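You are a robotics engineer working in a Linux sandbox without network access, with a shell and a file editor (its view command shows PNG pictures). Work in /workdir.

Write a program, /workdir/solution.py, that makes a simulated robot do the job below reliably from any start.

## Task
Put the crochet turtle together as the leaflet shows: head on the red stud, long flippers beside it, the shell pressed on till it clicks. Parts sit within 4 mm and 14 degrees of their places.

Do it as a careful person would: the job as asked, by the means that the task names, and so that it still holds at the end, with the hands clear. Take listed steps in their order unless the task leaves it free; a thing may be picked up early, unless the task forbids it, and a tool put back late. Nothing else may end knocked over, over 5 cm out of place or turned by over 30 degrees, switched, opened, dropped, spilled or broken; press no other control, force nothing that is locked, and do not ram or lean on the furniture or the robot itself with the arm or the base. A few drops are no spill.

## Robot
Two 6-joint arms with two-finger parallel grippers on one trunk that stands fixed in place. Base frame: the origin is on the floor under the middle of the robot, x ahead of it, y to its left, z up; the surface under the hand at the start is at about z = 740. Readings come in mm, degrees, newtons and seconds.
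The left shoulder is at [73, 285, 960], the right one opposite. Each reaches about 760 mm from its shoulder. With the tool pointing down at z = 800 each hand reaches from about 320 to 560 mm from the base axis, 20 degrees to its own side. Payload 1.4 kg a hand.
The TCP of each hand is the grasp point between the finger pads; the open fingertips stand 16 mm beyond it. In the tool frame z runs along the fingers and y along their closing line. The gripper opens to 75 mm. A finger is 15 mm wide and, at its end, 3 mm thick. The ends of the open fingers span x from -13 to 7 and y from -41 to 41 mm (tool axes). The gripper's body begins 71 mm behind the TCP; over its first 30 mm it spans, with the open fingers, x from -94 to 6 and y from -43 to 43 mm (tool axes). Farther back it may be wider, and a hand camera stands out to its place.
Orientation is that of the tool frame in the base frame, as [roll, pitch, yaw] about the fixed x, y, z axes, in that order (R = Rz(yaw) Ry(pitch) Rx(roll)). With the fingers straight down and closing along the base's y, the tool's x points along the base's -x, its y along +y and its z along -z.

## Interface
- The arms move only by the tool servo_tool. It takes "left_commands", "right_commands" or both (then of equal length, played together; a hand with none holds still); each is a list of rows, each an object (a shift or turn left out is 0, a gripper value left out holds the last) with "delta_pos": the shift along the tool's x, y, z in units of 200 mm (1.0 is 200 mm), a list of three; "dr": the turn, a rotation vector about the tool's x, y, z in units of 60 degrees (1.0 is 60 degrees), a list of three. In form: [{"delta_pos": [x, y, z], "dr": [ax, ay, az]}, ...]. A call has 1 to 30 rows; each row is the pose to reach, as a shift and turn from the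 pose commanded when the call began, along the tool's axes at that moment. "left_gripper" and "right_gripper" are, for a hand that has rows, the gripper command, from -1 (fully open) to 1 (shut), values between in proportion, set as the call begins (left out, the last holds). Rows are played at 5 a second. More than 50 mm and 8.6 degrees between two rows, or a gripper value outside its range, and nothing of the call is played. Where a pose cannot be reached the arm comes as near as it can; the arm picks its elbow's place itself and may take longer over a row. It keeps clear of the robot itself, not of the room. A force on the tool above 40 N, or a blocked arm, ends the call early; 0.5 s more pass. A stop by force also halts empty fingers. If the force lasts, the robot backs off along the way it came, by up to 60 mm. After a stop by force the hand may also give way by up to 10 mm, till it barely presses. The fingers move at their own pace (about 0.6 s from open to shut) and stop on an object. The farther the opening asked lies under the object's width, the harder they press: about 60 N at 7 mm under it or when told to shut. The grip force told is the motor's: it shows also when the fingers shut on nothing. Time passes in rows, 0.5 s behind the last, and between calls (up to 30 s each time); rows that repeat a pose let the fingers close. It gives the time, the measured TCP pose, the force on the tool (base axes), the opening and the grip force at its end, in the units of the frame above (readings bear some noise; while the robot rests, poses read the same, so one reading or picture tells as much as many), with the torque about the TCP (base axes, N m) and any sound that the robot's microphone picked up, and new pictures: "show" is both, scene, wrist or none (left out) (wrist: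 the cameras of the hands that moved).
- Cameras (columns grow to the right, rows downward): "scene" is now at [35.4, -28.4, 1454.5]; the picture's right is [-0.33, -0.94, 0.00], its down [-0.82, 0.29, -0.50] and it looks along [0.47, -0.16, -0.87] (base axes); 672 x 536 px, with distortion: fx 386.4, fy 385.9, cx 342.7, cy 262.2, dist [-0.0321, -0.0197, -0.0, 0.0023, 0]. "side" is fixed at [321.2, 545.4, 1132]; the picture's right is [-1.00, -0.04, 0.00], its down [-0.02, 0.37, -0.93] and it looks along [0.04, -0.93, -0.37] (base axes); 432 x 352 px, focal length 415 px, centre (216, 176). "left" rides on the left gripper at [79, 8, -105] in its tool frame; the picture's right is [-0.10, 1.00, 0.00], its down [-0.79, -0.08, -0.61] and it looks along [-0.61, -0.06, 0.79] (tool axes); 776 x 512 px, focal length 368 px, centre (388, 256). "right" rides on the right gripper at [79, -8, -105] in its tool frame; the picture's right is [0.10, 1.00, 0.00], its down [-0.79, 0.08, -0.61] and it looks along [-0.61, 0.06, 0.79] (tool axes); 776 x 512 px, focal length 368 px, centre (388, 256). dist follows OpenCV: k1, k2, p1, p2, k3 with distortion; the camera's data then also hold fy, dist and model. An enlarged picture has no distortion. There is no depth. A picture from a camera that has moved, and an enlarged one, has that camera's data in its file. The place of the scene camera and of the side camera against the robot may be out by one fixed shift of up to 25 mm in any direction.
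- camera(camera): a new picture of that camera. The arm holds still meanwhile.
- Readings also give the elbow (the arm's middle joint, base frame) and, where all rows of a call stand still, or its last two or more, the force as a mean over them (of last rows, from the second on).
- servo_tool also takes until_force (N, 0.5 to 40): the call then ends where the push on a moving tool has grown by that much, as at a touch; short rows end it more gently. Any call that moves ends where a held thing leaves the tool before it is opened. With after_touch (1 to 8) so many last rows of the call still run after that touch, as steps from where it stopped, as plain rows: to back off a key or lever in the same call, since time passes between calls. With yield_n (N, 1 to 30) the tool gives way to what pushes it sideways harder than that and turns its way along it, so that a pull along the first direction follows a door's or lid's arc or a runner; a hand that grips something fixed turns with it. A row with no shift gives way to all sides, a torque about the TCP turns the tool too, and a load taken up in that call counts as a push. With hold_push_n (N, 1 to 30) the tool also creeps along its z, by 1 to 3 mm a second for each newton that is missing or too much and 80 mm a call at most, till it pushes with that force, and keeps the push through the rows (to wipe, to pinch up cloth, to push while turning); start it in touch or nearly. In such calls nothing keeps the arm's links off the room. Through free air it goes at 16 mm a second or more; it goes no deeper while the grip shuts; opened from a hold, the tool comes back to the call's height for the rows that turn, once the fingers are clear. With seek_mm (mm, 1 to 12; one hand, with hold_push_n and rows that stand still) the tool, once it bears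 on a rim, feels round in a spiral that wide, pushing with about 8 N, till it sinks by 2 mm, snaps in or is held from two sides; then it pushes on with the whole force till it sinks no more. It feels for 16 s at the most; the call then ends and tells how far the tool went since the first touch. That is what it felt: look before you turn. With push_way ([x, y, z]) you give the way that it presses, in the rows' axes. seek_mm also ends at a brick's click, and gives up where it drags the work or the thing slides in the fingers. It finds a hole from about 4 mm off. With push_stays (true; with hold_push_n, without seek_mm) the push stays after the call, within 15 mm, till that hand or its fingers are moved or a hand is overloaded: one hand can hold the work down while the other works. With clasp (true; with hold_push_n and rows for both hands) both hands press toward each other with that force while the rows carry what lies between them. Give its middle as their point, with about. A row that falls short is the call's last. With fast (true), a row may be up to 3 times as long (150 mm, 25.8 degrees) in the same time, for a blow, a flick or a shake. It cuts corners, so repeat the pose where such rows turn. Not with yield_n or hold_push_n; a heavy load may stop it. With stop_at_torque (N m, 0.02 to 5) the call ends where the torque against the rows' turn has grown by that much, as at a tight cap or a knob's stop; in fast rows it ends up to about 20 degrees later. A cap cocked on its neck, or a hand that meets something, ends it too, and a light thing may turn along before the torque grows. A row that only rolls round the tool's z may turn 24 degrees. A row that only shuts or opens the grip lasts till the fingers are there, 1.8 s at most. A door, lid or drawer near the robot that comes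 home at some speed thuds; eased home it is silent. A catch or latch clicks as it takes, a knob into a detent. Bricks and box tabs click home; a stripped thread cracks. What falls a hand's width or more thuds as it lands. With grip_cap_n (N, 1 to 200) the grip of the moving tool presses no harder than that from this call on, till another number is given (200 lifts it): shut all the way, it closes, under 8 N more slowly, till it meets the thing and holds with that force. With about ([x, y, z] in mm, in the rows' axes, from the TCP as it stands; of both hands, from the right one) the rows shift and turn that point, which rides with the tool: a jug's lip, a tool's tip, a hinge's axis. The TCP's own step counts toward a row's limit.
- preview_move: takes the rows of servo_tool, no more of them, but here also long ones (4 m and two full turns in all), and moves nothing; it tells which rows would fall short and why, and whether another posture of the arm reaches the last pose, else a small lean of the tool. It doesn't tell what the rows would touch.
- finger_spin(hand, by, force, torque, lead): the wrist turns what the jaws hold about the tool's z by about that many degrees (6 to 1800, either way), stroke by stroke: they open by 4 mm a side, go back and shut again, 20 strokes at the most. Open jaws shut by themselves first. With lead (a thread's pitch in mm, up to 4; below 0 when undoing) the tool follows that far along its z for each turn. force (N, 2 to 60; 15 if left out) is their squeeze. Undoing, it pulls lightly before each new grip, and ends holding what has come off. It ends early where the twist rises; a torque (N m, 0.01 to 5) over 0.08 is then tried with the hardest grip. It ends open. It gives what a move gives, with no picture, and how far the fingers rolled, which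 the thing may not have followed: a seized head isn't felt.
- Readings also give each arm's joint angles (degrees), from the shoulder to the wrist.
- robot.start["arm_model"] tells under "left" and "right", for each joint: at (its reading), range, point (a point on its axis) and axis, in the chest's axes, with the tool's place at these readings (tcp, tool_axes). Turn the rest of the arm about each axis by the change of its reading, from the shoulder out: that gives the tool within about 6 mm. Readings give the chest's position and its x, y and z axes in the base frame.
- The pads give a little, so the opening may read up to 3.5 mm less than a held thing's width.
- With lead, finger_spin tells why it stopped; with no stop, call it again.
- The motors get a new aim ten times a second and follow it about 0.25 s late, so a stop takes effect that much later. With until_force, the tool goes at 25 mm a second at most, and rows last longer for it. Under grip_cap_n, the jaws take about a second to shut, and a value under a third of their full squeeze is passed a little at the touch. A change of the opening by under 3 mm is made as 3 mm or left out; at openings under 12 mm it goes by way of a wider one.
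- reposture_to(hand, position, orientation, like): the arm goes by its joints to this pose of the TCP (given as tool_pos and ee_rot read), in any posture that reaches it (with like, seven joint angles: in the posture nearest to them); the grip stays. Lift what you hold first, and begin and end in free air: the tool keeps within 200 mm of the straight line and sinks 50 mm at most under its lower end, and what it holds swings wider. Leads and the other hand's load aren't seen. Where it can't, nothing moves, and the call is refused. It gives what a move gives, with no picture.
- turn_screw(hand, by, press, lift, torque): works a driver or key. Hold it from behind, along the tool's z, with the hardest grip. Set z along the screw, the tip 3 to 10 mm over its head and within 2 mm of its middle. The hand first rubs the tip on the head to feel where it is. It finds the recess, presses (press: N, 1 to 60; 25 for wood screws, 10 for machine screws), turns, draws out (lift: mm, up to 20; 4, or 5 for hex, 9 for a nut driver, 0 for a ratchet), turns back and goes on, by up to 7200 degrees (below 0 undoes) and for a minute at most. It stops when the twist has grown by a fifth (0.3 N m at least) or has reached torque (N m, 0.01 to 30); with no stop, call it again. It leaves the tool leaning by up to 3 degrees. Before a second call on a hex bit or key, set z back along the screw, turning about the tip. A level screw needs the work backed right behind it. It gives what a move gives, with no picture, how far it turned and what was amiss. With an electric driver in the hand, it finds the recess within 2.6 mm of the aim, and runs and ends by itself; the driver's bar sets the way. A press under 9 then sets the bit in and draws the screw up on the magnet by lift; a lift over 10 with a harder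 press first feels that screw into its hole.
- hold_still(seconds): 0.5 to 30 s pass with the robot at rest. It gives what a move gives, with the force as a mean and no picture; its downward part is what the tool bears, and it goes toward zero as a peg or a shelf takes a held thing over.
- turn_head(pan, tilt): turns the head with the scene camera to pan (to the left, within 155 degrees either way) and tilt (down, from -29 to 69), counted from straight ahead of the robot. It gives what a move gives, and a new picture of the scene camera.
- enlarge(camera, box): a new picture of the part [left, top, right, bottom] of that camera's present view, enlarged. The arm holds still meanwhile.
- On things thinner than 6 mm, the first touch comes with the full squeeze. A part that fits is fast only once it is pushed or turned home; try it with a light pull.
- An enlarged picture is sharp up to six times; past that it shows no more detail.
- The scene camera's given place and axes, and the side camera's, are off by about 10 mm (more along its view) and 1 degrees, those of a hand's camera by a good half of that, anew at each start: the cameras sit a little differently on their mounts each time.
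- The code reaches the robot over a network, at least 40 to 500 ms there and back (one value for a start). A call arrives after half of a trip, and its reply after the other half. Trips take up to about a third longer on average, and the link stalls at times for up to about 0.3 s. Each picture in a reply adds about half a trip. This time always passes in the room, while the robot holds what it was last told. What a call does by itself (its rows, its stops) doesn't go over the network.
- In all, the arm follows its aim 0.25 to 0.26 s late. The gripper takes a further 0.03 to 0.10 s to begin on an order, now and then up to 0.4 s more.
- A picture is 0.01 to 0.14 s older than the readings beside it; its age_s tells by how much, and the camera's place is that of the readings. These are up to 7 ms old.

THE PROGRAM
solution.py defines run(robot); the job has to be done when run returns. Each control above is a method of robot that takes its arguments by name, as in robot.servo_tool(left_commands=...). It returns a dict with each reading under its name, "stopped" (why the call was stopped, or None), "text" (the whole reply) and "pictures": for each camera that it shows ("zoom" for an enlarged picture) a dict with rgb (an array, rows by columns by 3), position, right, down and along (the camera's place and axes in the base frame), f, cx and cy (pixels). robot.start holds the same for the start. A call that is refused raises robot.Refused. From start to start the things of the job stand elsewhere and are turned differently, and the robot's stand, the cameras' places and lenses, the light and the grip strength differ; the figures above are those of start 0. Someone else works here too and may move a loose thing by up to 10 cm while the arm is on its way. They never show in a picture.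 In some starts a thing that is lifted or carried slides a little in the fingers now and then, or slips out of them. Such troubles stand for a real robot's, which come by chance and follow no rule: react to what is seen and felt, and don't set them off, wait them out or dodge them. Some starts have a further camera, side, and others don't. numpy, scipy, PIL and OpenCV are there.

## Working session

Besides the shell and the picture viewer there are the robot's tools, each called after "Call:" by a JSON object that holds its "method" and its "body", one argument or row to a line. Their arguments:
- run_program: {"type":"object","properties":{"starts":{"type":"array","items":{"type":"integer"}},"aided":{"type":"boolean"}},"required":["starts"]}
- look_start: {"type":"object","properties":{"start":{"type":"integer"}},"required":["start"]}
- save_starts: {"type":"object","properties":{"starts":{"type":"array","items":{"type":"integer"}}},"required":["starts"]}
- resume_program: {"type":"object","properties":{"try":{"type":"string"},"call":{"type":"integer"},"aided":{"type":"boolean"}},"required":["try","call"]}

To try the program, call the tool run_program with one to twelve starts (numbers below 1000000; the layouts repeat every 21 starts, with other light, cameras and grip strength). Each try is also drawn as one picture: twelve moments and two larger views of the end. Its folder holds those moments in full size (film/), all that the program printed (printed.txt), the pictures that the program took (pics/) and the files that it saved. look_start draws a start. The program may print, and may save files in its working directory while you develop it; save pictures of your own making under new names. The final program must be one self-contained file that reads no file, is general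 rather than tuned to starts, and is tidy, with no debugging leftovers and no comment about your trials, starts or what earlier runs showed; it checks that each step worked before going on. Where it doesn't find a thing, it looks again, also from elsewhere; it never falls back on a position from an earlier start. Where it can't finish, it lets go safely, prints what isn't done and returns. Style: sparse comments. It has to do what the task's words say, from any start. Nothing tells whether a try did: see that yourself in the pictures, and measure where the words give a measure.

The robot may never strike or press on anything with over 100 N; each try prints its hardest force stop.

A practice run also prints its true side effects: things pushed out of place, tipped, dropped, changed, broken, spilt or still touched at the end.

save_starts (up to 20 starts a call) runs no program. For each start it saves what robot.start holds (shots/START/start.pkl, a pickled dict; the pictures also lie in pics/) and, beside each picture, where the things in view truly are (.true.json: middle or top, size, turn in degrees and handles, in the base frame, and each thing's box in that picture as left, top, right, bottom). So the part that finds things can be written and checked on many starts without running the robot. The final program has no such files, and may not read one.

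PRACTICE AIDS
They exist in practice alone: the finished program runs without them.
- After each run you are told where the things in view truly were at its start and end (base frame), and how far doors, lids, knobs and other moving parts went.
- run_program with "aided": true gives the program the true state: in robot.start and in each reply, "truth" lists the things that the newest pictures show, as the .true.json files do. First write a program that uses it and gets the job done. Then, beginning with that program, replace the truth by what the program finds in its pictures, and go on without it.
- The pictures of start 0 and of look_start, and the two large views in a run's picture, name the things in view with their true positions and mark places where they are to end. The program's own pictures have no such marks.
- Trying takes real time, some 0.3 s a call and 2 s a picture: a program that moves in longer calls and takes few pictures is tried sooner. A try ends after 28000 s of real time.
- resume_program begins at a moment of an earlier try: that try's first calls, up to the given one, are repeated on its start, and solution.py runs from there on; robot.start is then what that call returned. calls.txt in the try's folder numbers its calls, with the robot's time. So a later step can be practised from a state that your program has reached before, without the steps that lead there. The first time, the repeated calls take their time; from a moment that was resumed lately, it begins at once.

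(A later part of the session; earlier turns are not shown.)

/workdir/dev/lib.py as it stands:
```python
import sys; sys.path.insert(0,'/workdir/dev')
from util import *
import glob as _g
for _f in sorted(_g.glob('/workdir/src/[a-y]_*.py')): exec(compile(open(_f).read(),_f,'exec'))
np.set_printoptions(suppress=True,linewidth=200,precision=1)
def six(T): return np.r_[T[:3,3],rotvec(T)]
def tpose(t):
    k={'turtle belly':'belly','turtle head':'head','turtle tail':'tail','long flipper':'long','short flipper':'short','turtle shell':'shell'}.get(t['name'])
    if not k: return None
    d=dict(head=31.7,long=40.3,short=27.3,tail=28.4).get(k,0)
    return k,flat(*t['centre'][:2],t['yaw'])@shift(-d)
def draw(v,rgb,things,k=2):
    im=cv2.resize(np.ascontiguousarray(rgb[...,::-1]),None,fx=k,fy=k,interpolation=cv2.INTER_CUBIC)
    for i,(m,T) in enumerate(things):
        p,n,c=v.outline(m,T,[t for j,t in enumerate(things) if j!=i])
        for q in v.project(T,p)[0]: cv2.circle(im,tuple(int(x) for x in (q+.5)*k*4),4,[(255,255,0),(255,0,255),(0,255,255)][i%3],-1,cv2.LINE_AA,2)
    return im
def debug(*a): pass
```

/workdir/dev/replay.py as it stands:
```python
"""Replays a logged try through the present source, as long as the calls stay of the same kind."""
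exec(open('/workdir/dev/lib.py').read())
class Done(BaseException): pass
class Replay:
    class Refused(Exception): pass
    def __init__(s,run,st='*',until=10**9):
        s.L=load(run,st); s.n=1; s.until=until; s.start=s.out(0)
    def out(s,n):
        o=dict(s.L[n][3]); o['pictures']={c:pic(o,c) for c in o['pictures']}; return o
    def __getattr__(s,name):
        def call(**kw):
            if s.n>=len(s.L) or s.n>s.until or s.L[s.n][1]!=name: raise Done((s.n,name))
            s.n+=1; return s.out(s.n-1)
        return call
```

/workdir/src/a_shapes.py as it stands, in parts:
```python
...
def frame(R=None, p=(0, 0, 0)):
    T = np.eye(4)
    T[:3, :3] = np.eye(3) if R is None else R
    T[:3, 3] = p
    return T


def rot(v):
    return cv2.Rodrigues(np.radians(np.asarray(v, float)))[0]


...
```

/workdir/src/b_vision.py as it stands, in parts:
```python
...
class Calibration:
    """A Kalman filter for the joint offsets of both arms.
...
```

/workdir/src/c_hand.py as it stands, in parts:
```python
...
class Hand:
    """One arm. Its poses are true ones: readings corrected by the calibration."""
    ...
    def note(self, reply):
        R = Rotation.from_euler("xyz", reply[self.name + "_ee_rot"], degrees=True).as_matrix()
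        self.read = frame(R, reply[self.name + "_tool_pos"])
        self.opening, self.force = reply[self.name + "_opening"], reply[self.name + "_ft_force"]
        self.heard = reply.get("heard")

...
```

```bash
cd /workdir; cut -c1-190 runs/012_start33/printed.txt | grep -v travel | sed -n 1,175p
```

```text
[3] calibrate left 0.6965400644719613 [  80.     9.5 -102.4]
[4] calibrate right 0.7394366197183099 [  82.1   -7.  -102.2]
[7] survey [('belly', [381.0, -54.0], -71), ('shell', [449.0, -296.0], 0), ('short', [480.0, 73.0], 141), ('head', [191.0, -262.0], 39), ('long', [343.0, 266.0], -83), ('short', [271.0, 59.0
[9]  sight right belly 0.73 [ 2.3 33.9  6.5  1.3 -1.   1.4] z 6.7
[12] survey [('belly', [381.0, -54.0], -71), ('shell', [448.0, -296.0], 0), ('short', [480.0, 73.0], 142), ('head', [192.0, -262.0], 40), ('long', [343.0, 266.0], -83), ('short', [271.0, 59.
[12] anchor [29.3 11.2 -9.3]
[14] survey [('belly', [406.0, -43.0], -71), ('shell', [474.0, -284.0], 0), ('short', [504.0, 82.0], 142), ('head', [219.0, -248.0], 39), ('short', [296.0, 69.0], 171), ('long', [368.0, 273.
[14] MOVE left ('belly', 120, 0, 0) [390. -40.] -80 None
[17]  sight left belly 0.03 [24.6 11.4  0.1  0.8 -0.1  4.6] z -0.1
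Trouble: the belly isn't where it was seen
[22] survey [('belly', [488.0, -79.0], -71), ('shell', [474.0, -285.0], 0), ('head', [219.0, -248.0], 37), ('short', [504.0, 82.0], 141), ('short', [297.0, 69.0], 172), ('long', [333.0, -216
[22] MOVE right ('belly', 20, 0, 0) [390. -40.] -80 None
[24]  sight right belly 0.75 [-1.1  1.5 -2.   0.3 -0.3  1.1] z -2.1
[26]  sight right belly 0.76 [-0.5  0.3 -0.4  0.2  0.   0. ] z -1.1
[29]  at grasp [ 0.  -0.2 -0.8  0.1 -0.1  0.1] [-0.3, 0.4, 0.7]
[30]  gripped 20.8 [-0.3 -1.1 -0.5  0.2  0.1  0.1]
[32]  load 0.75 [ 2.2 -0.4 -0.3 -0.2 -0.4  1.8] 20.8
[35]  load 0.72 [ 0.  -0.  -0.  -0.1 -0.  -0.1] 20.8
[38]  set down [-0.2  0.2  0.6 -0.   0.1 -0.1] [-1.3, -1.1, 0.0]
[43] survey [('belly', [392.0, -40.0], -81), ('shell', [474.0, -284.0], 0), ('short', [504.0, 83.0], 141), ('head', [219.0, -248.0], 39), ('short', [297.0, 69.0], 173), ('long', [368.0, 274.
[43] MOVE right ('head', 0, 0, 0) [392.2 -39.7] -81 ('head', 0)
[45]  sight right head 0.57 [-3.2 -2.4  0.7 -0.1  0.2 -1.4] z 0.7
[47]  sight right head 0.66 [-1.7 -0.3  2.  -0.   1.5 -0. ] z 2.6
[50]  at grasp [ 0.1  0.3 -0.3 -0.2  0.1  0.1] [2.5, 1.6, -0.3]
[51]  gripped 40.8 [ 0.8  0.9  0.5 -0.2  0.1  0.2]
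[53]  load 0.63 [-0.8  0.7 -0.2 -0.2  0.   0.2] 40.8
[56]   see 0.82 0.58 eye [-3.6  0.2 36.5 -0.2  1.8 -0. ] slid [ 0.2 -0.2 -0.1 -0.1  1.5  0.4] belly [ 1.7 -1.7 -1.3]
[62]   see 0.81 0.56 eye [ 1.8  1.4 18.  -1.7  1.7 -0.4] slid [-0.2  0.   1.3 -1.5  1.5  0. ] belly [-2. -1.  0.]
[68]   see 0.81 0.59 eye [-0.9  0.2 15.5 -1.  -0.6 -0.1] slid [-0.   0.  -0.3 -0.9 -0.5 -0. ] belly [0.7 0.3 0.2]
[75]   see 0.80 0.54 eye [-0.4 -1.1 15.6 -0.5 -0.3  0.1] slid [-0.1 -0.1  0.1 -0.2  0.1  0.1] belly [0.2 0.3 0.6]
[77]   see 0.77 0.60 eye [-0.6  0.2 16.3 -1.6 -0.3  0.1] slid [ 0.1  0.  -0.1 -1.2 -0.  -0. ] belly [ 0.5  0.2 -0.1]
[79]   see 0.80 0.54 eye [-0.7  4.4 12.9 -0.6  1.4 -0.3] slid [ 0.3  0.1  0.7 -0.9  0.8 -0.4] belly [-0.7 -0.4 -0.7]
[79]  MISSED [-0.7  4.4 12.9] [ 0.4 -1.5]
[86]   see 0.78 0.55 eye [-0.1 -0.8 16.1  0.6  0.4  0.8] slid [-0.3 -0.2  1.1  0.6  0.9  0.3] belly [-0.3 -0.9  0.7]
[92]   see 0.78 0.55 eye [ 0.1 -1.4 17.8  0.6  0.4  0.7] slid [-0.3 -0.2  0.8  0.6  0.4  0.3] belly [-0.1  0.1 -0.1]
[94]   see 0.82 0.44 eye [ 1.3  1.7 10.9  0.   0.7 -0.5] slid [-0.1  0.3  1.  -1.1  0.8 -0.5] belly [-0.7 -0.2 -0.3]
[94]  MISSED [ 1.3  1.7 10.9] [-0.5 -1.5]
[102]   see 0.80 0.54 eye [-1.3 -1.6 17.4  0.6  2.   1.3] slid [ 0.5 -0.3  1.4  0.8  2.   0.6] belly [ 1.4 -0.2  0.4]
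[109]   see 0.81 0.58 eye [-0.7 -1.6 17.9  1.6  1.5  0.7] slid [-0.7 -0.5  1.8  0.9  1.4  0.5] belly [-0.1  0.1 -0.2]
[111]   see 0.78 0.41 eye [ 0.4 -2.6  8.4 -0.6  1.3  0.4] slid [ 0.4  0.1 -0.3 -0.5  0.2  0. ] belly [-0.9 -0.5 -0.7]
[111]  MISSED [ 0.4 -2.6  8.4] [-0.4  0.6]
[115]   see 0.77 0.41 eye [-0.4  0.7 14.5 -1.2 -0.2 -0.5] slid [ 0.1  0.   0.1 -1.1  0.3 -0. ] belly [0.2 0.  1. ]
[117]   see 0.78 0.46 eye [-2.5  4.   9.5  0.4  0.   0.3] slid [ 0.  -0.2 -0.4 -0.3 -0.4  0.2] belly [ 0.2 -0.1 -0.6]
[117]  MISSED [-2.5  4.   9.5] [ 1.  -1.5]
[121]   see 0.77 0.40 eye [-0.5 -0.6 16.4 -0.4 -0.   0.8] slid [ 0.2  0.5  0.  -0.5  0.1 -0.6] belly [1.3 0.1 0.2]
[124]   see 0.78 0.45 eye [ 2.  -0.5 15.9 -0.9 -0.4 -0.5] slid [ 0.1  0.7 -0.3 -1.  -0.2 -0.9] belly [-0.8 -0.6  0.3]
[130]   see 0.78 0.47 eye [ 1.3 -1.7 16.  -0.8 -0.2 -0.5] slid [ 0.  -0.   0.  -0.3 -0.   0.1] belly [-0.5  0.1  0.2]
[132]   see 0.76 0.40 eye [-0.5  0.3  4.8  1.3  2.1 -0.2] slid [ 0.3  0.4  1.4  0.5  1.7 -0.1] belly [-0.1 -0.6 -0.5]
[136]  inspect ('head', 0) 0.78 0.51 [-0.1 -0.  -1.5  0.1 -0.4  2.6]
[140] survey [('belly', [390.0, -40.0], -83), ('shell', [474.0, -284.0], 0), ('short', [504.0, 83.0], 142), ('short', [296.0, 69.0], 171), ('long', [368.0, 274.0], -83), ('long', [333.0, -21
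[140] MOVE right ('long', 0, 0, 0) [390.3 -40.5] -83 ('long', 54)
[142]  sight right long 0.82 [ 2.3 -0.1  0.9 -0.7  0.9  0.5] z 0.9
[144]  sight right long 0.85 [ 0.2 -0.1 -0.5  0.1 -0.1 -0.1] z 0.3
[147]  at grasp [ 0.7  0.5 -0.5 -0.1 -0.2  0.4] [-0.6, 0.9, 1.0]
[148]  gripped 31.2 [ 0.7  0.  -0.2 -0.1 -0.2  0.5]
[150]  load 0.83 [-1.7  0.2  0.3  1.   0.2  0. ] 31.2
[153]   see 0.85 0.70 eye [ 4.   0.5 36.7 -1.2  0.5  0.7] slid [ 0.3  0.  -0.7 -1.  -0.3  0.3] belly [-2.7  0.4 -1. ]
[158]   see 0.81 0.75 eye [ 1.  -0.1 16.  -0.2 -0.3  0.1] slid [-0.  -0.  -0.2 -0.5 -0.2 -0. ] belly [-0.6 -0.4  0.2]
[165]   see 0.85 0.74 eye [ 0.5  0.5 17.7 -0.4 -0.3  0.1] slid [-0.  -0.   0.  -0.3  0.   0. ] belly [-0.6 -0.1  0.1]
[172]   see 0.84 0.75 eye [-1.1 -0.6 14.7  0.4 -0.1 -0. ] slid [-0.1  0.   0.4  0.9  0.2 -0.1] belly [0.6 0.2 0.2]
[179]   see 0.86 0.71 eye [-1.1 -0.8 14.  -0.3 -0.4  0. ] slid [ 0.2  0.  -0.5 -0.6 -0.3  0.1] belly [0.7 0.1 0.1]
[181]   see 0.82 0.75 eye [ 0.   0.9 11.6  0.4 -0.2 -0. ] slid [-0.1 -0.1  0.5  0.4  0.3 -0.1] belly [-0.1 -0.1 -0.9]
[181]  MISSED [ 0.   0.9 11.6] [-0.  -0.4]
[187]   see 0.85 0.75 eye [-1.  -0.5 15.1  0.1  0.2  0.1] slid [-0.1 -0.   0.4  0.   0.2  0. ] belly [0.6 0.6 0.9]
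[194]   see 0.86 0.73 eye [-0.6 -1.6 15.3  0.5  0.2  0. ] slid [ 0.1  0.  -0.2  0.5 -0.1 -0. ] belly [-0.  -0.1 -0.1]
[199]   see 0.84 0.71 eye [ 0.2 -0.9 15.8  0.2 -0.  -0. ] slid [ 0.1  0.  -0.3 -0.2 -0.1 -0. ] belly [-0.6 -0.2 -0.4]
[201]   see 0.81 0.71 eye [-0.4 -0.8  1.6 -0.3  0.2  0.1] slid [ 0.  -0.1 -0.3 -0.7 -0.1 -0. ] belly [-0.8 -0.5  0.3]
[205]  inspect ('long', 54) 0.78 0.65 [-0.8 -0.8  1.7  0.8  0.9 -0.6]
[209] survey [('belly', [390.0, -40.0], -83), ('shell', [474.0, -284.0], 0), ('short', [504.0, 83.0], 142), ('short', [296.0, 69.0], 170), ('long', [368.0, 274.0], -83), ('tail', [428.0, 197
[209] MOVE left ('long', 0, 0, 0) [390.3 -40.4] -83 ('long', -54)
[211]  sight left long 0.85 [ 1.   8.3  2.8 -1.2  2.3 -3.4] z 2.8
[213]  sight left long 0.88 [-0.7  1.1  1.3 -1.4  0.4  0.1] z 1.7
[218]  at grasp [-0.4  0.1 -0.8  0.   0.1  0.1] [-0.8, 1.1, 1.2]
[219]  gripped 31.2 [-0.6 -0.  -0.7  0.2  0.2 -0.1]
[221]  load 0.9 [-0.2 -0.3 -0.2 -1.1  0.   0.3] 31.2
[224]   see 0.79 0.84 eye [  1.6 -19.1  35.7   0.5   0.6   2.5] slid [-0.2 -0.   0.6 -0.5  0.1 -0.2] belly [16.8 14.6  1.4]
[230]   see 0.83 0.80 eye [ 0.6 -0.1 15.5  0.   0.4 -0.1] slid [ 0.1 -0.  -0.2  0.1 -0.1  0. ] belly [-0.2  0.5  0.1]
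[232]   see 0.85 0.77 eye [ 0.  -0.   3.3  2.3  0.4 -0.5] slid [-0.1  0.2  0.2  2.1  0.  -0.4] belly [ 0.5 -0.4 -0.2]
[236]  inspect ('long', -54) 0.80 0.63 [-0.1 -0.2  1.7  0.8  1.1 -0.6]
[241] survey [('belly', [390.0, -40.0], -83), ('shell', [474.0, -284.0], 0), ('short', [504.0, 83.0], 142), ('short', [296.0, 69.0], 170), ('tail', [428.0, 197.0], -10)] [('head', 0), ('long
[241] MOVE left ('short', 180, 0, 0) [428.  81.] 60 None
[243]  sight left short 0.75 [-19.3   3.5  -4.5  -1.2  -0.   -0.8] z -4.5
[245]  sight left short 0.82 [-1.9  0.5  1.3 -0.4  0.4  0. ] z -2.3
[247]  at grasp [ 0.1 -0.7 -0.4  0.2  0.2  0.1] [-2.5, 0.9, 0.2]
[248]  gripped 28.8 [-1.5 -0.1 -0.3 -0.   0.   0.1]
[250]  load 0.77 [ 0.5  0.4 -0.2  2.2 -1.4  0.3] 28.8
[253]  load 0.66 [-0.8  0.3 -0.5  1.   0.6  0.1] 28.8
[256]  set down [ 0.8  0.7 -0.8 -0.   0.4 -0.2] [0.7, -1.3, 0.3]
[261] survey [('belly', [390.0, -41.0], -83), ('shell', [474.0, -285.0], 0), ('short', [297.0, 69.0], 170), ('short', [417.0, 94.0], 62), ('tail', [428.0, 197.0], -10)] [('head', 0), ('long'
[261] MOVE left ('short', 0, 0, 0) [390.  -40.5] -83 ('short', 130)
[263]  sight left short 0.74 [ -8.4 -15.2  -2.    2.    0.5  -1.3] z -2.0
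[265]  sight left short 0.83 [-0.3 -1.  -0.1  0.4 -0.3 -0.1] z -1.7
[269]  at grasp [ 0.7  0.6  0.1 -0.   0.2 -0.2] [1.2, 0.0, 0.0]
[270]  gripped 28.8 [ 1.   1.6  0.9 -0.1  0.2 -0.3]
[272]  load 0.85 [-0.1  0.4 -0.3 -1.3  0.   1.3] 28.8
[275]   see 0.79 0.71 eye [ 6.4 18.3 38.6 -0.9  0.6  0.6] slid [-0.3  0.1  0.5  0.2  0.6 -0.3] belly [16.9  6.3 -1.4]
[277]   see 0.85 0.76 eye [ 0.1  1.2 17.4  0.3  0.4 -0.3] slid [-0.2  0.   0.5  0.3  0.3 -0. ] belly [1.2 0.6 0.8]
[281]   see 0.87 0.73 eye [ 0.3 -0.1 15.2  0.6  0.4 -0.6] slid [-0.   0.1 -0.   0.3  0.  -0.2] belly [ 0.1 -0.1 -0.2]
[283]   see 0.85 0.74 eye [ 0.6 -1.2 12.1  0.3  0.5 -0.7] slid [ 0.1  0.   0.   0.7  0.2 -0.2] belly [-0.4 -0.5 -0.4]
[283]  MISSED [ 0.6 -1.2 12.1] [-0.3  0.6]
[291]   see 0.86 0.78 eye [-0.8  2.1 16.2  0.5  0.9  0.5] slid [-0.1 -0.   0.6 -0.3  0.6  0.2] belly [ 0.1  0.3 -0.1]
[294]   see 0.84 0.74 eye [-0.1  0.6 15.8  0.3 -0.2 -0.1] slid [ 0.1  0.  -0.2  0.1 -0.2 -0.2] belly [ 0.3 -0.1  0.4]
[296]   see 0.87 0.72 eye [ 0.6 -3.3 12.6 -0.6 -0.5 -0.2] slid [ 0.1 -0.   0.   0.3  0.2 -0.1] belly [ 0.1 -0.4 -0.2]
[296]  MISSED [ 0.6 -3.3 12.6] [-0.4  1.5]
[301]   see 0.88 0.73 eye [-0.7  0.6 17.   0.1  0.1 -0.4] slid [ 0.  -0.   0.3 -0.2  0.3  0.2] belly [-0.7 -0.1  0.2]
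[305]   see 0.86 0.72 eye [-0.9  1.  15.4 -0.1  0.2 -0.4] slid [-0.1  0.   0.1 -0.1  0.1 -0.1] belly [-0.4  0.   0. ]
[307]   see 0.81 0.68 eye [-0.9  0.7  3.1  0.   0.1 -0.7] slid [-0.1 -0.  -0.   0.3 -0.1 -0.2] belly [ 0.3 -0.4 -0.3]
[311]  inspect ('short', 130) 0.78 0.70 [-0.7  0.5  1.3  0.6  0.8 -0.5]
[315] survey [('belly', [389.0, -40.0], -82), ('shell', [474.0, -285.0], 0), ('short', [297.0, 69.0], 172), ('tail', [428.0, 197.0], -10)] [('head', 0), ('long', 54), ('long', -54), ('short'
[315] MOVE left ('short', 180, 0, 0) [303.  81.] 120 None
[317]  sight left short 0.78 [-10.7  12.9  -0.1  -1.4  -0.5  -1.5] z -0.1
[319]  sight left short 0.78 [-0.3  0.6 -0.4 -0.   0.2 -0. ] z -0.6
[322]  at grasp [ 0.5  0.2  0.2  0.1 -0.1 -0.3] [0.5, 0.0, 0.8]
[323]  gripped 28.8 [ 1.5  1.2  1.8 -0.   0.2 -0.1]
[325]  load 0.74 [ 0.4 -0.5  0.1  1.3 -0.6 -0.6] 28.8
[327]  load 0.76 [0.1 0.2 0.1 0.9 0.  0. ] 28.8
[329]  set down [-0.3 -0.3  0.5  0.2  0.3 -0.2] [-0.8, 0.0, 2.4]
[334] survey [('belly', [389.0, -40.0], -82), ('shell', [474.0, -285.0], 0), ('short', [292.0, 94.0], 120), ('tail', [428.0, 197.0], -10)] [('head', 0), ('long', 54), ('long', -54), ('short'
[334] MOVE right ('short', 0, 0, 0) [389.3 -40. ] -82 ('short', -130)
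[337]  sight right short 0.73 [-17.5  -8.    5.1  -0.6   0.4  -0.8] z 5.1
[339]  sight right short 0.78 [ 0.4 -0.2 -0.4 -0.3 -0.2 -0.1] z 4.2
[341]  at grasp [ 0.1 -0.6 -0.5 -0.1 -0.1 -0.1] [0.4, 0.1, 0.8]
[342]  gripped 28.8 [ 0.8 -0.1  1.  -0.5  0.2 -0.1]
[344]  load 0.9 [-2.3  0.1 -1.   0.6 -0.6  0. ] 28.8
[347]   see 0.82 0.78 eye [36.3 -2.7 55.2  0.3  0.5  0.3] slid [-0.  -0.   0.   0.2  0.  -0.1] belly [15.8 10.1 -0.5]
[351]   see 0.86 0.77 eye [-1.7 -1.  15.4 -0.2  0.4  0.9] slid [-0.2 -0.1  0.3 -1.   0.1  0.3] belly [-0.4 -1.1  0.9]
[354]   see 0.84 0.81 eye [-0.6 -0.2 15.1 -1.   0.3  0.6] slid [-0.  -0.1  0.1 -0.9  0.   0.2] belly [-0.6 -0.5 -0.2]
[356]   see 0.84 0.66 eye [-1.  -0.4  4.9 -0.   1.1 -0.1] slid [-0.5 -0.1  1.5  0.3  0.8  0.1] belly [ 1.   0.3 -0.1]
[360]  inspect ('short', -130) 0.76 0.69 [-0.1  0.1  0.9 -0.9 -0.1  0. ]
[364] survey [('belly', [389.0, -40.0], -82), ('shell', [474.0, -285.0], 0), ('tail', [428.0, 197.0], -10)] [('head', 0), ('long', 54), ('long', -54), ('short', 130), ('short', -130)]
[364] MOVE left ('tail', 0, 0, 0) [278.  56.] 30 None
[366]  sight left tail 0.81 [ 16.4 -11.7   0.6   0.7   2.1   0.8] z 0.6
[368]  sight left tail 0.94 [ 0.8 -0.7 -1.  -0.  -0.2  0.1] z -0.5
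[371]  at grasp [ 0.1 -0.5 -0.7  0.1 -0.4  0.2] [1.4, 0.4, 2.1]
[372]  gripped 20.0 [ 1.8 -0.2  1.7 -0.  -0.3  0. ]
[374]  load 0.86 [-0.9 -0.4  0.  -0.  -0.3  0.4] 20.0
[377]  load 0.88 [-0.   0.   0.1  0.1  0.1 -0.1] 20.0
[379]  set down [-0.2  1.2  0.3  0.1  0.1  0. ] [-0.1, 0.9, 0.6]
[384] survey [('belly', [389.0, -40.0], -82), ('shell', [474.0, -285.0], 0), ('tail', [269.0, 74.0], 30)] [('head', 0), ('long', 54), ('long', -54), ('short', 130), ('short', -130)]
[384] MOVE right ('tail', 0, 0, 0) [388.9 -40. ] -82 ('tail', 180)
[387]  sight right tail 0.78 [  3.1 -16.8   5.1   0.9   1.4  -1.5] z 5.1
[389]  sight right tail 0.93 [ 1.  -2.7 -2.2  0.  -0.6  0.1] z 2.6
[392]  at grasp [-0.  -0.3  0.4  0.1  0.1  0.1] [-0.9, -0.7, 1.7]
[393]  gripped 20.0 [-0.  -0.3  1.2  0.2  0.3 -0. ]
[395]  load 0.82 [-1.1 -0.4  0.6 -0.3  0.1  0.2] 20.0
[398]   see 0.73 0.76 eye [27.9 26.9 54.2  1.1  0.8  1.7] slid [-0.  -0.   0.   0.3 -0.   0.2] belly [18.9  9.8  0.6]
[406]   see 0.83 0.77 eye [-0.6 -1.7 18.   0.9  0.1 -0.5] slid [-0.3  0.   0.4  1.1  0.  -0.2] belly [-0.9 -1.4 -0.5]
[413]   see 0.87 0.80 eye [ 0.2  0.1 16.4  0.2 -0.   0.1] slid [-0.1 -0.   0.3  0.   0.   0.2] belly [0.4 0.8 0.7]
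[415]   see 0.83 0.80 eye [ 2.  -1.2 13.1 -0.3 -0.3  0.1] slid [-0.1 -0.   0.3 -0.   0.1 -0.1] belly [-0.1 -0.7 -1.4]
[415]  MISSED [ 2.  -1.2 13.1] [-1.   0.6]
[423]   see 0.87 0.78 eye [ 0.2  0.7 15.6  0.4  0.2  0.1] slid [ 0.1  0.  -0.1  0.4  0.2  0. ] belly [0.1 0.1 0.3]
[430]   see 0.83 0.81 eye [-0.6  1.3 14.5  0.2  0.2  0. ] slid [-0.1  0.   0.2  0.   0.2 -0.1] belly [0.8 0.2 0.4]
[435]   see 0.86 0.80 eye [-0.3  0.6 16.   0.3  0.1 -0.1] slid [-0.   0.  -0.   0.1 -0.  -0.1] belly [ 0.4  0.3 -0. ]
[437]   see 0.86 0.85 eye [ 1.6 -1.7 13.2 -0.2 -0.4 -0. ] slid [-0.   0.   0.1  0.2  0.1  0.1] belly [-0.2  0.  -0.6]
[437]  MISSED [ 1.6 -1.7 13.2] [-1.3  1.1]
[445]   see 0.89 0.78 eye [-1.4  0.4 16.7  0.2  0.5  0.1] slid [ 0.1 -0.   0.  -0.1  0.3  0.1] belly [-0.4 -0.1  0.6]
[450]   see 0.88 0.77 eye [-1.6  0.6 15.8  0.3  0.5 -0.1] slid [-0.   0.   0.   0.1 -0.1 -0.2] belly [-0.5 -0.3 -0. ]
[452]   see 0.86 0.74 eye [-2.2  0.4  5.  -0.9  1.5 -0.3] slid [-0.7  0.   1.5 -1.1  1.1 -0.1] belly [ 0.3 -0.4 -0.3]
[456]  inspect ('tail', 180) 0.74 0.69 [-1.2  0.1  1.  -0.2  1.3 -0.5]
[460] survey [('belly', [389.0, -40.0], -82), ('shell', [474.0, -285.0], 0)] [('head', 0), ('long', 54), ('long', -54), ('short', 130), ('short', -130), ('tail', 180)]
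[460] MOVE right ('shell', 0, 0, 0) [389. -40.] 40 shell
[462]  sight right belly 0.49 [18.7  8.1  0.8  0.1  0.5 -1.2] z 0.8
[464]  inspect ('head', 0) 0.61 0.43 [-0.7  0.3  0.4  1.5 -1.3  0.6]
[464]  inspect ('long', 54) 0.61 0.66 [-0.7 -0.9  1.1  0.9  0.1 -1.4]
[464]  inspect ('long', -54) 0.61 0.55 [-0.4 -0.   1.  -0.6  0.4 -0.7]
[464]  inspect ('short', 130) 0.61 0.56 [-0.4  0.  -0.1  0.  -0.3 -0.3]
[464]  inspect ('short', -130) 0.61 0.81 [ 0.3  0.3 -0.5  1.6  0.2 -0.8]
[464]  inspect ('tail', 180) 0.61 0.70 [-0.8  0.6 -0.1  0.1 -1.  -0.7]
[466]  sight right shell 0.6 [ -0.1 -22.3   0.9  -0.4   0.2   5.8] z 0.9
[468]  sight right shell 0.63 [ 0.2 -0.7 -1.4 -0.  -0.1 -0.1] z -0.5
[471]  at grasp [ 0.7 -0.5 -0.1 -0.1 -0.4  0.3] [1.1, 0.9, 0.4]
[472]  gripped 26.4 [ 1.  -0.2  0.4 -0.2 -0.4  0.3]
[474]  load 0.65 [-0.8 -0.1 -0.2 -0.   0.1  0.3] 26.4
[482]   shell 0.58 0.70 slid [-0.1  0.1 -0.2  0.3  0.5 -0.2] belly [-0.4 -0.6  0.2  0.  -0.   0.1] rel [ -0.3   0.2  42.9  -1.    0.2 124.1]
[484]   press [ 1.6 -0.7 34.6  0.3  0.4  0.1] [0.8, 0.5, 4.3] None
```

View /workdir/runs/012_start33/film.png

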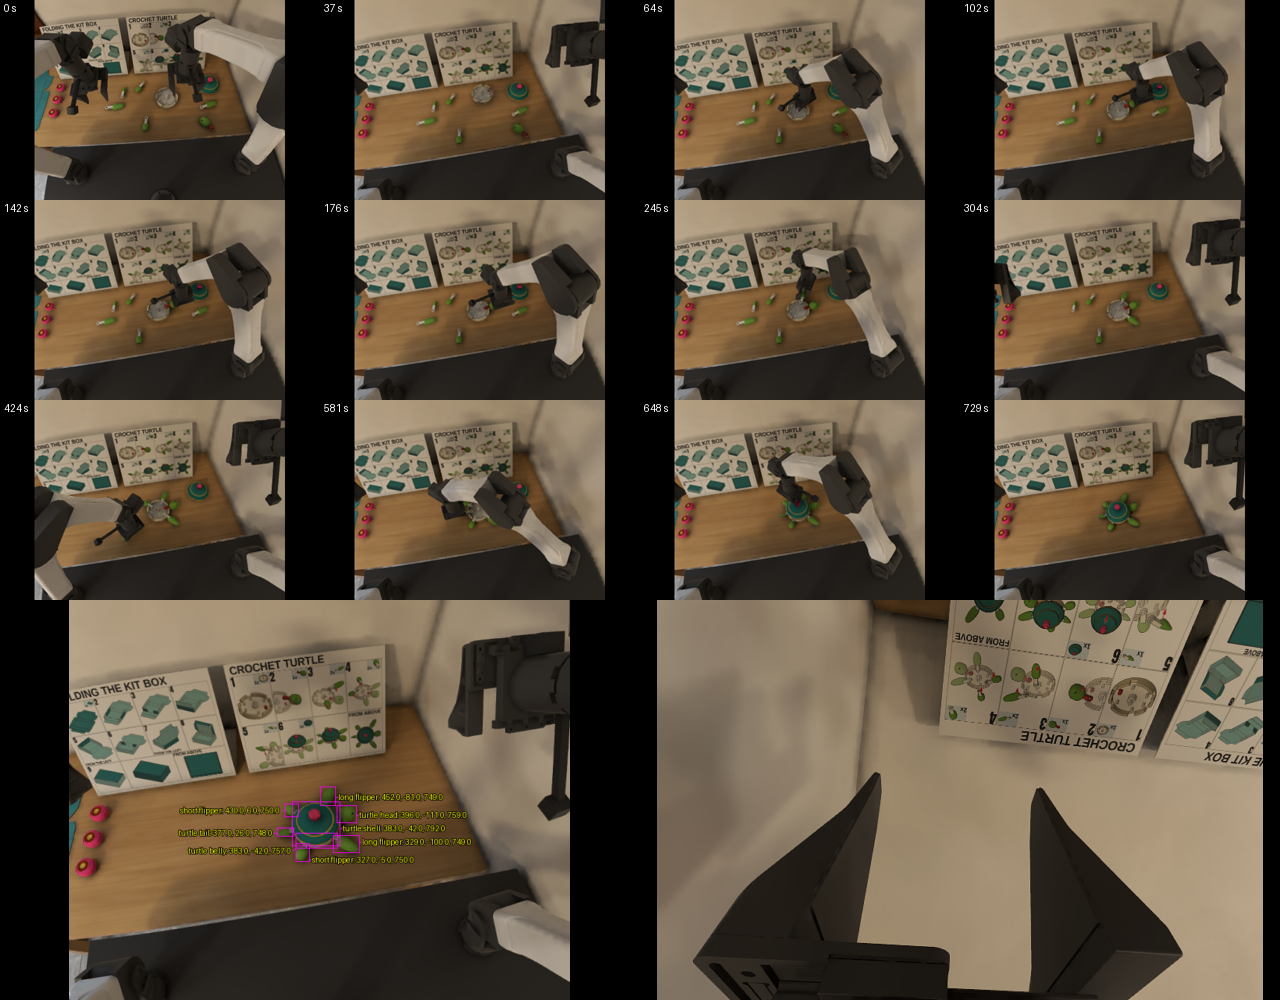

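```bash
cd /workdir; export OMP_NUM_THREADS=1 OPENBLAS_NUM_THREADS=1; cat > dev/hy2.py <<'EOF'
exec(open('/workdir/dev/replay.py').read())
def track(run,st='*'):
    rb=Replay(run,st); H={n:Hand(rb,n,Calibration()) for n in('left','right')}; out=[]
    for n,name,kw,o in rb.L[1:]:
        if name!='servo_tool': continue
        hn='left' if 'left_commands' in kw else 'right'; h=H[hn]; r=kw[hn+'_commands'][-1]
        a0,r0=h.aim,h.read
        h.note(o); h.aim=h.read if o['stopped'] else h.aim@frame(rot(np.array(r['dr'])*60),np.array(r['delta_pos'])*200)
        J=h.joints
        out.append(dict(n=n,hand=hn,rows=len(kw[hn+'_commands']),da=J(h.aim)-J(a0),dr=J(h.read)-J(r0),lead=J(h.aim)-J(h.read),q=J(h.read),dA=(h.aim-a0)[:3,3],dR=(h.read-r0)[:3,3],t=o['time'],F=o[hn+'_ft_force'],aim=h.aim,read=h.read))
    return out
if __name__=='__main__':
    f=lambda v,p=2:' '.join('%*.*f'%(p+3,p,x) for x in v)
    for d in track(sys.argv[1],sys.argv[2]):
        if int(sys.argv[3])<=d['n']<=int(sys.argv[4]): print('%3d %s %2d'%(d['n'],d['hand'][0],d['rows']),'da',f(d['da']),'| dr',f(d['dr']),'| lead',f(d['lead']),'|',f(d['dA'],1),'>',f(d['dR'],1))
EOF
python dev/hy2.py 12 33 54 132 | cut -c1-200
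```

```text
 54 r  3 da -0.01 -3.32 -1.15  4.51 -0.10 -0.16 | dr  0.08 -2.90 -1.37  4.49 -0.05 -0.02 | lead -0.09 -0.28  0.06  0.00  0.05  0.01 | -1.0 -0.3 17.1 > -0.6  0.2 16.2
 55 r 18 da -3.08 23.19 -33.65 10.35  1.77 115.53 | dr -2.80 22.71 -33.66 10.59  1.82 115.55 | lead -0.37  0.20  0.07 -0.24 -0.00 -0.02 | 153.6 98.1 -6.8 > 153.0 100.1 -4.5
 57 r  5 da  0.29  1.95  1.03 -2.82  1.77  0.28 | dr -0.18  2.23  0.49 -2.47  1.58 -0.10 | lead  0.10 -0.08  0.62 -0.59  0.19  0.36 |  0.5 -3.4 -17.0 >  2.8 -5.2 -16.7
 58 r  3 da  0.31  0.06  0.46 -0.49  0.00  0.31 | dr  0.25 -0.05  0.31 -0.44  0.04  0.23 | lead  0.16  0.03  0.77 -0.64  0.15  0.44 | -1.8  1.5 -2.0 > -0.6  1.4 -0.8
 59 r  2 da  0.13 -0.02  0.42 -0.39  0.00  0.13 | dr  0.03 -0.01  0.71 -0.51 -0.04  0.04 | lead  0.26  0.02  0.48 -0.53  0.19  0.53 | -1.4  0.4 -1.4 > -2.6 -0.7 -2.5
 60 r  2 da  0.09  0.10 -0.35  0.26  0.00  0.09 | dr  0.09 -0.04  0.02  0.03  0.00  0.09 | lead  0.26  0.16  0.11 -0.30  0.19  0.53 |  0.7  0.9  0.6 > -0.3  0.5  0.2
 61 r  2 da  0.02  0.13 -0.36  0.24  0.00  0.02 | dr  0.03  0.06 -0.50  0.34  0.02  0.02 | lead  0.25  0.22  0.25 -0.41  0.17  0.52 |  1.0  0.5  0.5 >  1.6  0.8  1.4
 63 r  5 da  1.18 -1.09  1.80 -1.98  2.04  0.79 | dr  1.17 -0.61  1.39 -1.65  1.99  1.01 | lead  0.26 -0.26  0.66 -0.74  0.22  0.31 | -1.1  1.6 -0.1 > -1.1  1.6 -1.8
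 64 r  2 da  0.06 -0.19  0.02  0.18  0.00  0.06 | dr  0.20  0.06 -0.08  0.03  0.00  0.10 | lead  0.13 -0.51  0.76 -0.59  0.22  0.28 | -0.4  0.3  1.1 > -0.3  1.3 -0.1
 65 r  2 da -0.10 -0.23  0.06  0.16 -0.00 -0.10 | dr -0.03 -0.17  0.53 -0.36 -0.00 -0.03 | lead  0.06 -0.57  0.28 -0.07  0.22  0.21 | -0.1 -0.8  1.2 > -1.4 -0.8 -0.8
 66 r  2 da -0.08 -0.09 -0.37  0.45 -0.00 -0.08 | dr -0.02 -0.02 -0.11  0.33 -0.05  0.00 | lead  0.00 -0.63  0.02  0.05  0.26  0.13 |  1.0 -0.1  1.8 > -0.5 -0.2  0.5
 67 r  2 da -0.08  0.05 -0.49  0.43 -0.00 -0.08 | dr -0.06 -0.10 -0.33  0.13  0.07  0.00 | lead -0.01 -0.49 -0.14  0.35  0.19  0.04 |  1.4  0.0  1.4 >  2.1  0.2  1.8
 69 r  3 da -0.27 -0.85  1.65 -1.96 -0.36 -0.32 | dr -0.27 -0.69  1.02 -1.23 -0.20 -0.25 | lead -0.02 -0.65  0.49 -0.38  0.04 -0.02 | -0.2 -0.9 -0.1 >  0.7 -1.0  1.0
 70 r  2 da  0.04 -0.02  0.23 -0.21  0.00  0.04 | dr  0.02  0.02 -0.07  0.03 -0.00 -0.08 | lead  0.00 -0.69  0.79 -0.63  0.04  0.10 | -0.7 -0.0 -0.7 >  0.1  0.2  0.1
 71 r  2 da  0.02 -0.02  0.26 -0.24  0.00  0.02 | dr -0.02 -0.09  0.52 -0.32 -0.02  0.09 | lead  0.04 -0.62  0.53 -0.54  0.06  0.03 | -0.7 -0.2 -0.8 > -1.7 -0.8 -1.3
 72 r  2 da  0.03  0.09 -0.23  0.15  0.00  0.03 | dr  0.02 -0.02  0.00  0.01 -0.00 -0.08 | lead  0.06 -0.51  0.29 -0.40  0.07  0.14 |  0.6  0.5  0.3 > -0.1  0.1  0.1
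 73 r  2 da  0.01  0.12 -0.26  0.14  0.00  0.01 | dr -0.01  0.02 -0.03  0.01 -0.00 -0.01 | lead  0.08 -0.41  0.06 -0.27  0.07  0.16 |  0.7  0.4  0.2 >  0.1  0.0  0.0
 74 r  2 da  0.02  0.11 -0.24  0.13  0.00  0.02 | dr  0.08 -0.06  0.05 -0.08  0.03  0.07 | lead  0.02 -0.24 -0.23 -0.05  0.04  0.11 |  0.7  0.4  0.2 >  0.0  0.5  0.2
 76 r  2 da -0.08  0.09 -0.25  0.15 -0.00 -0.08 | dr -0.06  0.03 -0.27  0.15  0.02  0.03 | lead -0.00 -0.18 -0.21 -0.05  0.01  0.00 |  0.9 -0.2  0.3 >  1.3  0.0  0.8
 78 r  8 da -0.03  0.97  3.01 -5.57  0.11  0.09 | dr -0.06 -0.06  1.92 -3.96 -0.20 -0.04 | lead  0.03  0.86  0.89 -1.66  0.33  0.14 | -0.2 -0.7 -15.6 >  3.3  1.6 -5.3
 80 r  4 da  0.72 -2.03  1.58  0.28  1.52  0.29 | dr  0.45 -0.96  1.53 -1.56  0.81  0.37 | lead  0.30 -0.21  0.93  0.18  1.04  0.06 | -5.3 -1.9  6.4 > -1.1  0.2  0.8
 81 r  3 da  0.30 -0.55 -0.14  1.51  0.71 -0.03 | dr  0.37 -0.57  0.56  1.00  1.00  0.07 | lead  0.22 -0.20  0.24  0.69  0.76 -0.04 | -3.4 -1.6  3.1 > -5.7 -2.9  0.6
 82 r  2 da  0.05 -0.13 -0.52  0.66  0.00  0.05 | dr  0.05 -0.05 -0.08  0.44  0.02 -0.01 | lead  0.22 -0.28 -0.20  0.91  0.74  0.03 |  1.0  0.8  2.6 > -1.2 -0.2  0.4
 83 r  2 da  0.01  0.08 -0.81  0.73  0.00  0.01 | dr  0.03 -0.00 -0.68  1.39  0.01 -0.08 | lead  0.20 -0.19 -0.34  0.24  0.72  0.12 |  2.1  1.0  2.3 > -1.2 -0.3  2.0
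 84 r  2 da -0.16 -0.30  0.60 -1.50 -0.31 -0.02 | dr -0.04 -0.09  0.19 -1.19  0.09  0.11 | lead  0.08 -0.40  0.08 -0.06  0.32 -0.01 |  2.9  1.1  0.4 >  4.0  1.1  0.4
 85 r  2 da  0.06 -0.06 -0.00  0.07  0.01  0.07 | dr  0.14 -0.04  0.02  0.03  0.00  0.04 | lead  0.01 -0.42  0.06 -0.02  0.33  0.01 | -0.2  0.3  0.4 > -0.5  0.8  0.2
 87 r  2 da  0.17  0.16 -0.47  1.10  0.31  0.97 | dr  0.11  0.05 -0.24  0.82  0.20  0.46 | lead  0.07 -0.31 -0.17  0.26  0.44  0.52 | -1.1 -0.4  0.3 > -1.5 -0.6  0.2
 88 r  2 da -0.02  0.08 -0.14  0.05 -0.00 -0.02 | dr -0.05 -0.04 -0.23  0.18  0.03  0.03 | lead  0.10 -0.18 -0.08  0.12  0.41  0.47 |  0.5  0.1 -0.0 >  1.1  0.0  1.1
 89 r  2 da  0.04  0.05  0.17 -0.21  0.00  0.04 | dr  0.00  0.00  0.00  0.00  0.00  0.00 | lead  0.14 -0.12  0.09 -0.09  0.41  0.51 | -0.5  0.1 -0.9 >  0.0  0.0  0.0
 90 r  2 da  0.04  0.05  0.16 -0.21  0.00  0.04 | dr -0.01  0.03 -0.02 -0.01 -0.00 -0.01 | lead  0.19 -0.10  0.27 -0.29  0.42  0.55 | -0.5  0.1 -0.9 >  0.1  0.0 -0.1
 91 r  2 da  0.04  0.03  0.18 -0.21  0.00  0.04 | dr  0.05 -0.02  0.06 -0.03  0.00  0.05 | lead  0.18 -0.05  0.39 -0.46  0.42  0.55 | -0.5  0.1 -0.8 > -0.3  0.2 -0.1
 93 r  8 da  0.14  2.69  0.04 -1.89  0.29  0.80 | dr  0.09  1.24  0.13 -1.42  0.52  0.82 | lead  0.23  1.40  0.31 -0.94  0.18  0.52 | -0.4 -0.2 -16.6 >  2.1 -0.3 -7.9
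 95 r  3 da  0.64 -1.34  0.01  1.55  0.63  0.13 | dr  0.33 -0.01 -0.31  0.63  0.57  0.31 | lead  0.55  0.06  0.62 -0.01  0.24  0.34 | -3.0  1.3  7.7 > -0.5  0.3  0.8
 96 r  3 da  0.28 -0.83  0.30  0.58  0.01  0.28 | dr  0.57 -0.17  0.30  0.44  0.07  0.24 | lead  0.26 -0.60  0.62  0.12  0.19  0.38 | -2.3  0.9  3.9 > -4.6  1.9 -0.3
 97 r  3 da -0.19 -0.39 -0.57  0.93 -0.01 -0.19 | dr -0.08 -0.13 -0.43  1.16 -0.07  0.02 | lead  0.15 -0.86  0.47 -0.11  0.25  0.18 |  1.6 -0.6  4.3 > -1.2 -0.9  2.0
 98 r  3 da -0.13 -0.74  0.70 -1.23  0.07 -0.40 | dr  0.03 -0.85  0.50 -0.74  0.21 -0.15 | lead -0.01 -0.74  0.68 -0.59  0.12 -0.07 |  2.5  0.1  2.5 >  2.2  0.6  3.8
 99 r  2 da -0.10  0.15 -0.14 -0.02 -0.01 -0.10 | dr -0.13  0.00  0.06 -0.12 -0.10 -0.12 | lead  0.02 -0.60  0.47 -0.50  0.22 -0.05 |  0.8 -0.3 -0.4 >  0.2 -0.5 -0.2
100 r  2 da -0.04  0.14 -0.16  0.01 -0.00 -0.04 | dr -0.06  0.00 -0.00  0.01  0.00  0.04 | lead  0.05 -0.46  0.32 -0.50  0.21 -0.13 |  0.6  0.0 -0.3 >  0.2 -0.4  0.0
101 r  2 da  0.02  0.13 -0.14  0.02  0.00  0.02 | dr  0.04  0.01 -0.01 -0.00 -0.00 -0.06 | lead  0.03 -0.34  0.19 -0.48  0.22 -0.04 |  0.4  0.4 -0.3 > -0.1  0.3  0.0
103 r  5 da  0.86  0.47 -1.22  2.23  1.83  2.13 | dr  0.86  0.01 -0.85  1.68  2.04  1.76 | lead  0.02  0.12 -0.18  0.08  0.00  0.32 | -0.9 -0.5  0.6 >  0.2 -0.6  2.3
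104 r  2 da  0.04  0.09  0.27 -0.35  0.00  0.04 | dr  0.08  0.04 -0.07  0.07  0.01  0.18 | lead -0.01  0.17  0.16 -0.34 -0.01  0.18 | -0.7 -0.0 -1.5 >  0.0  0.5  0.0
105 r  2 da -0.01  0.05  0.34 -0.39 -0.00 -0.01 | dr  0.00 -0.03  0.27 -0.37 -0.06 -0.01 | lead -0.03  0.25  0.23 -0.37  0.06  0.19 | -0.7 -0.4 -1.5 > -0.3  0.1 -0.7
106 r  2 da -0.04  0.02  0.26 -0.28 -0.00 -0.04 | dr  0.00  0.12  0.05 -0.17  0.00  0.00 | lead -0.07  0.14  0.44 -0.48  0.06  0.14 | -0.5 -0.5 -1.0 >  0.0  0.0 -0.9
107 r  2 da -0.04 -0.08  0.22 -0.14 -0.00 -0.04 | dr  0.03 -0.01  0.04 -0.03  0.00  0.03 | lead -0.13  0.07  0.61 -0.59  0.05  0.07 | -0.5 -0.5 -0.3 > -0.2  0.1 -0.1
108 r  2 da -0.06 -0.07  0.18 -0.12 -0.00 -0.06 | dr -0.14 -0.01  0.13 -0.13 -0.00 -0.04 | lead -0.06  0.00  0.66 -0.58  0.05  0.05 | -0.3 -0.6 -0.2 >  0.1 -1.0 -0.4
110 r  9 da  0.49  3.44 -1.73  0.49  0.96  1.24 | dr  0.21  2.26 -1.47  1.10  0.15  0.43 | lead  0.23  1.18  0.40 -1.20  0.87  0.86 | -0.4 -0.0 -15.6 > -1.6  0.2 -9.3
112 r  4 da  0.65 -1.14 -1.15  2.29  1.40  1.07 | dr  0.74  0.04 -0.85  1.34  1.66  1.67 | lead  0.14 -0.00  0.10 -0.25  0.60  0.26 |  2.6  1.2 10.9 >  1.3  0.2  2.5
113 r  3 da  0.09 -0.52 -0.61  1.16  0.00  0.09 | dr -0.04 -0.11 -0.44  0.84 -0.01 -0.08 | lead  0.27 -0.41 -0.07  0.07  0.61  0.43 |  0.7  1.0  5.3 > -0.1 -0.3  2.1
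114 r  3 da -0.04 -0.71  0.35 -0.50 -0.25 -0.54 | dr  0.11 -0.62  0.10 -0.11  0.01 -0.02 | lead  0.11 -0.51  0.18 -0.32  0.35 -0.09 |  1.1  1.2  3.4 >  1.2  1.4  3.6
116 r  7 da  0.06  1.06  2.26 -4.64  0.19 -0.41 | dr  0.12 -0.01  1.86 -4.11  0.13 -0.54 | lead  0.05  0.57  0.58 -0.84  0.41  0.04 |  0.3  0.1 -13.7 >  3.5  2.4 -5.5
118 r  3 da -0.25 -2.28  1.51  0.71 -0.01 -0.26 | dr -0.01 -1.05  1.71 -0.14  0.02 -0.00 | lead -0.19 -0.67  0.38 -0.00  0.37 -0.21 | -5.1 -4.3  8.5 > -7.2 -3.7  0.2
119 r  3 da -0.19 -0.48 -0.68  1.11 -0.01 -0.19 | dr -0.17 -0.73 -0.06  0.86  0.05 -0.26 | lead -0.20 -0.41 -0.24  0.25  0.32 -0.14 |  1.8 -0.4  5.1 > -0.4 -1.6  4.5
120 r  2 da -0.03  0.18 -0.77  0.58 -0.00 -0.03 | dr  0.00  0.07 -0.87  0.66 -0.06 -0.02 | lead -0.23 -0.30 -0.15  0.17  0.38 -0.15 |  2.2  0.9  1.6 >  2.6  1.5  2.6
122 r  3 da -0.00 -0.51  1.04 -0.78  0.16  0.79 | dr -0.24 -0.46  0.90 -0.70  0.24  0.27 | lead  0.01 -0.35 -0.01  0.10  0.29  0.37 | -1.3 -1.4 -0.4 > -0.4 -2.9 -0.2
123 r  2 da  0.19  0.01  0.02  0.02  0.01  0.19 | dr  0.24 -0.16  0.16 -0.07  0.04  0.12 | lead -0.04 -0.19 -0.16  0.19  0.26  0.44 | -0.6  1.0 -0.1 > -0.9  1.2  0.4
125 r  3 da  0.08 -0.69  1.40 -1.82 -0.08 -0.44 | dr  0.03 -0.37  0.82 -1.06  0.02 -0.00 | lead  0.01 -0.50  0.42 -0.57  0.17 -0.00 | -0.6  0.7 -0.2 > -0.1  0.1 -0.3
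126 r  2 da  0.14 -0.10  0.11  0.02  0.01  0.14 | dr  0.04  0.00 -0.00  0.01  0.00  0.04 | lead  0.11 -0.60  0.54 -0.56  0.18  0.11 | -0.8  0.6  0.2 > -0.1  0.2  0.0
127 r  2 da  0.11 -0.10  0.12  0.01  0.01  0.12 | dr  0.08 -0.13  0.05  0.10  0.00  0.08 | lead  0.14 -0.57  0.61 -0.65  0.18  0.14 | -0.7  0.4  0.2 > -0.5  0.3  0.6
128 r  2 da  0.05  0.01  0.08 -0.07  0.00  0.05 | dr  0.00  0.00  0.00  0.00  0.00  0.00 | lead  0.19 -0.56  0.68 -0.72  0.19  0.19 | -0.3  0.2 -0.3 >  0.0  0.0  0.0
129 r  2 da  0.05  0.01  0.08 -0.07  0.00  0.05 | dr  0.09 -0.01  0.08 -0.04  0.01  0.10 | lead  0.15 -0.54  0.68 -0.75  0.18  0.15 | -0.3  0.2 -0.3 > -0.5  0.4 -0.2
131 r  7 da -0.01  1.82  1.60 -4.34  0.00 -0.56 | dr  0.33  1.26  2.11 -5.00  0.17 -0.12 | lead -0.18  0.03  0.17 -0.09  0.01 -0.30 |  0.6  0.4 -15.4 >  1.1  2.5 -13.4
```

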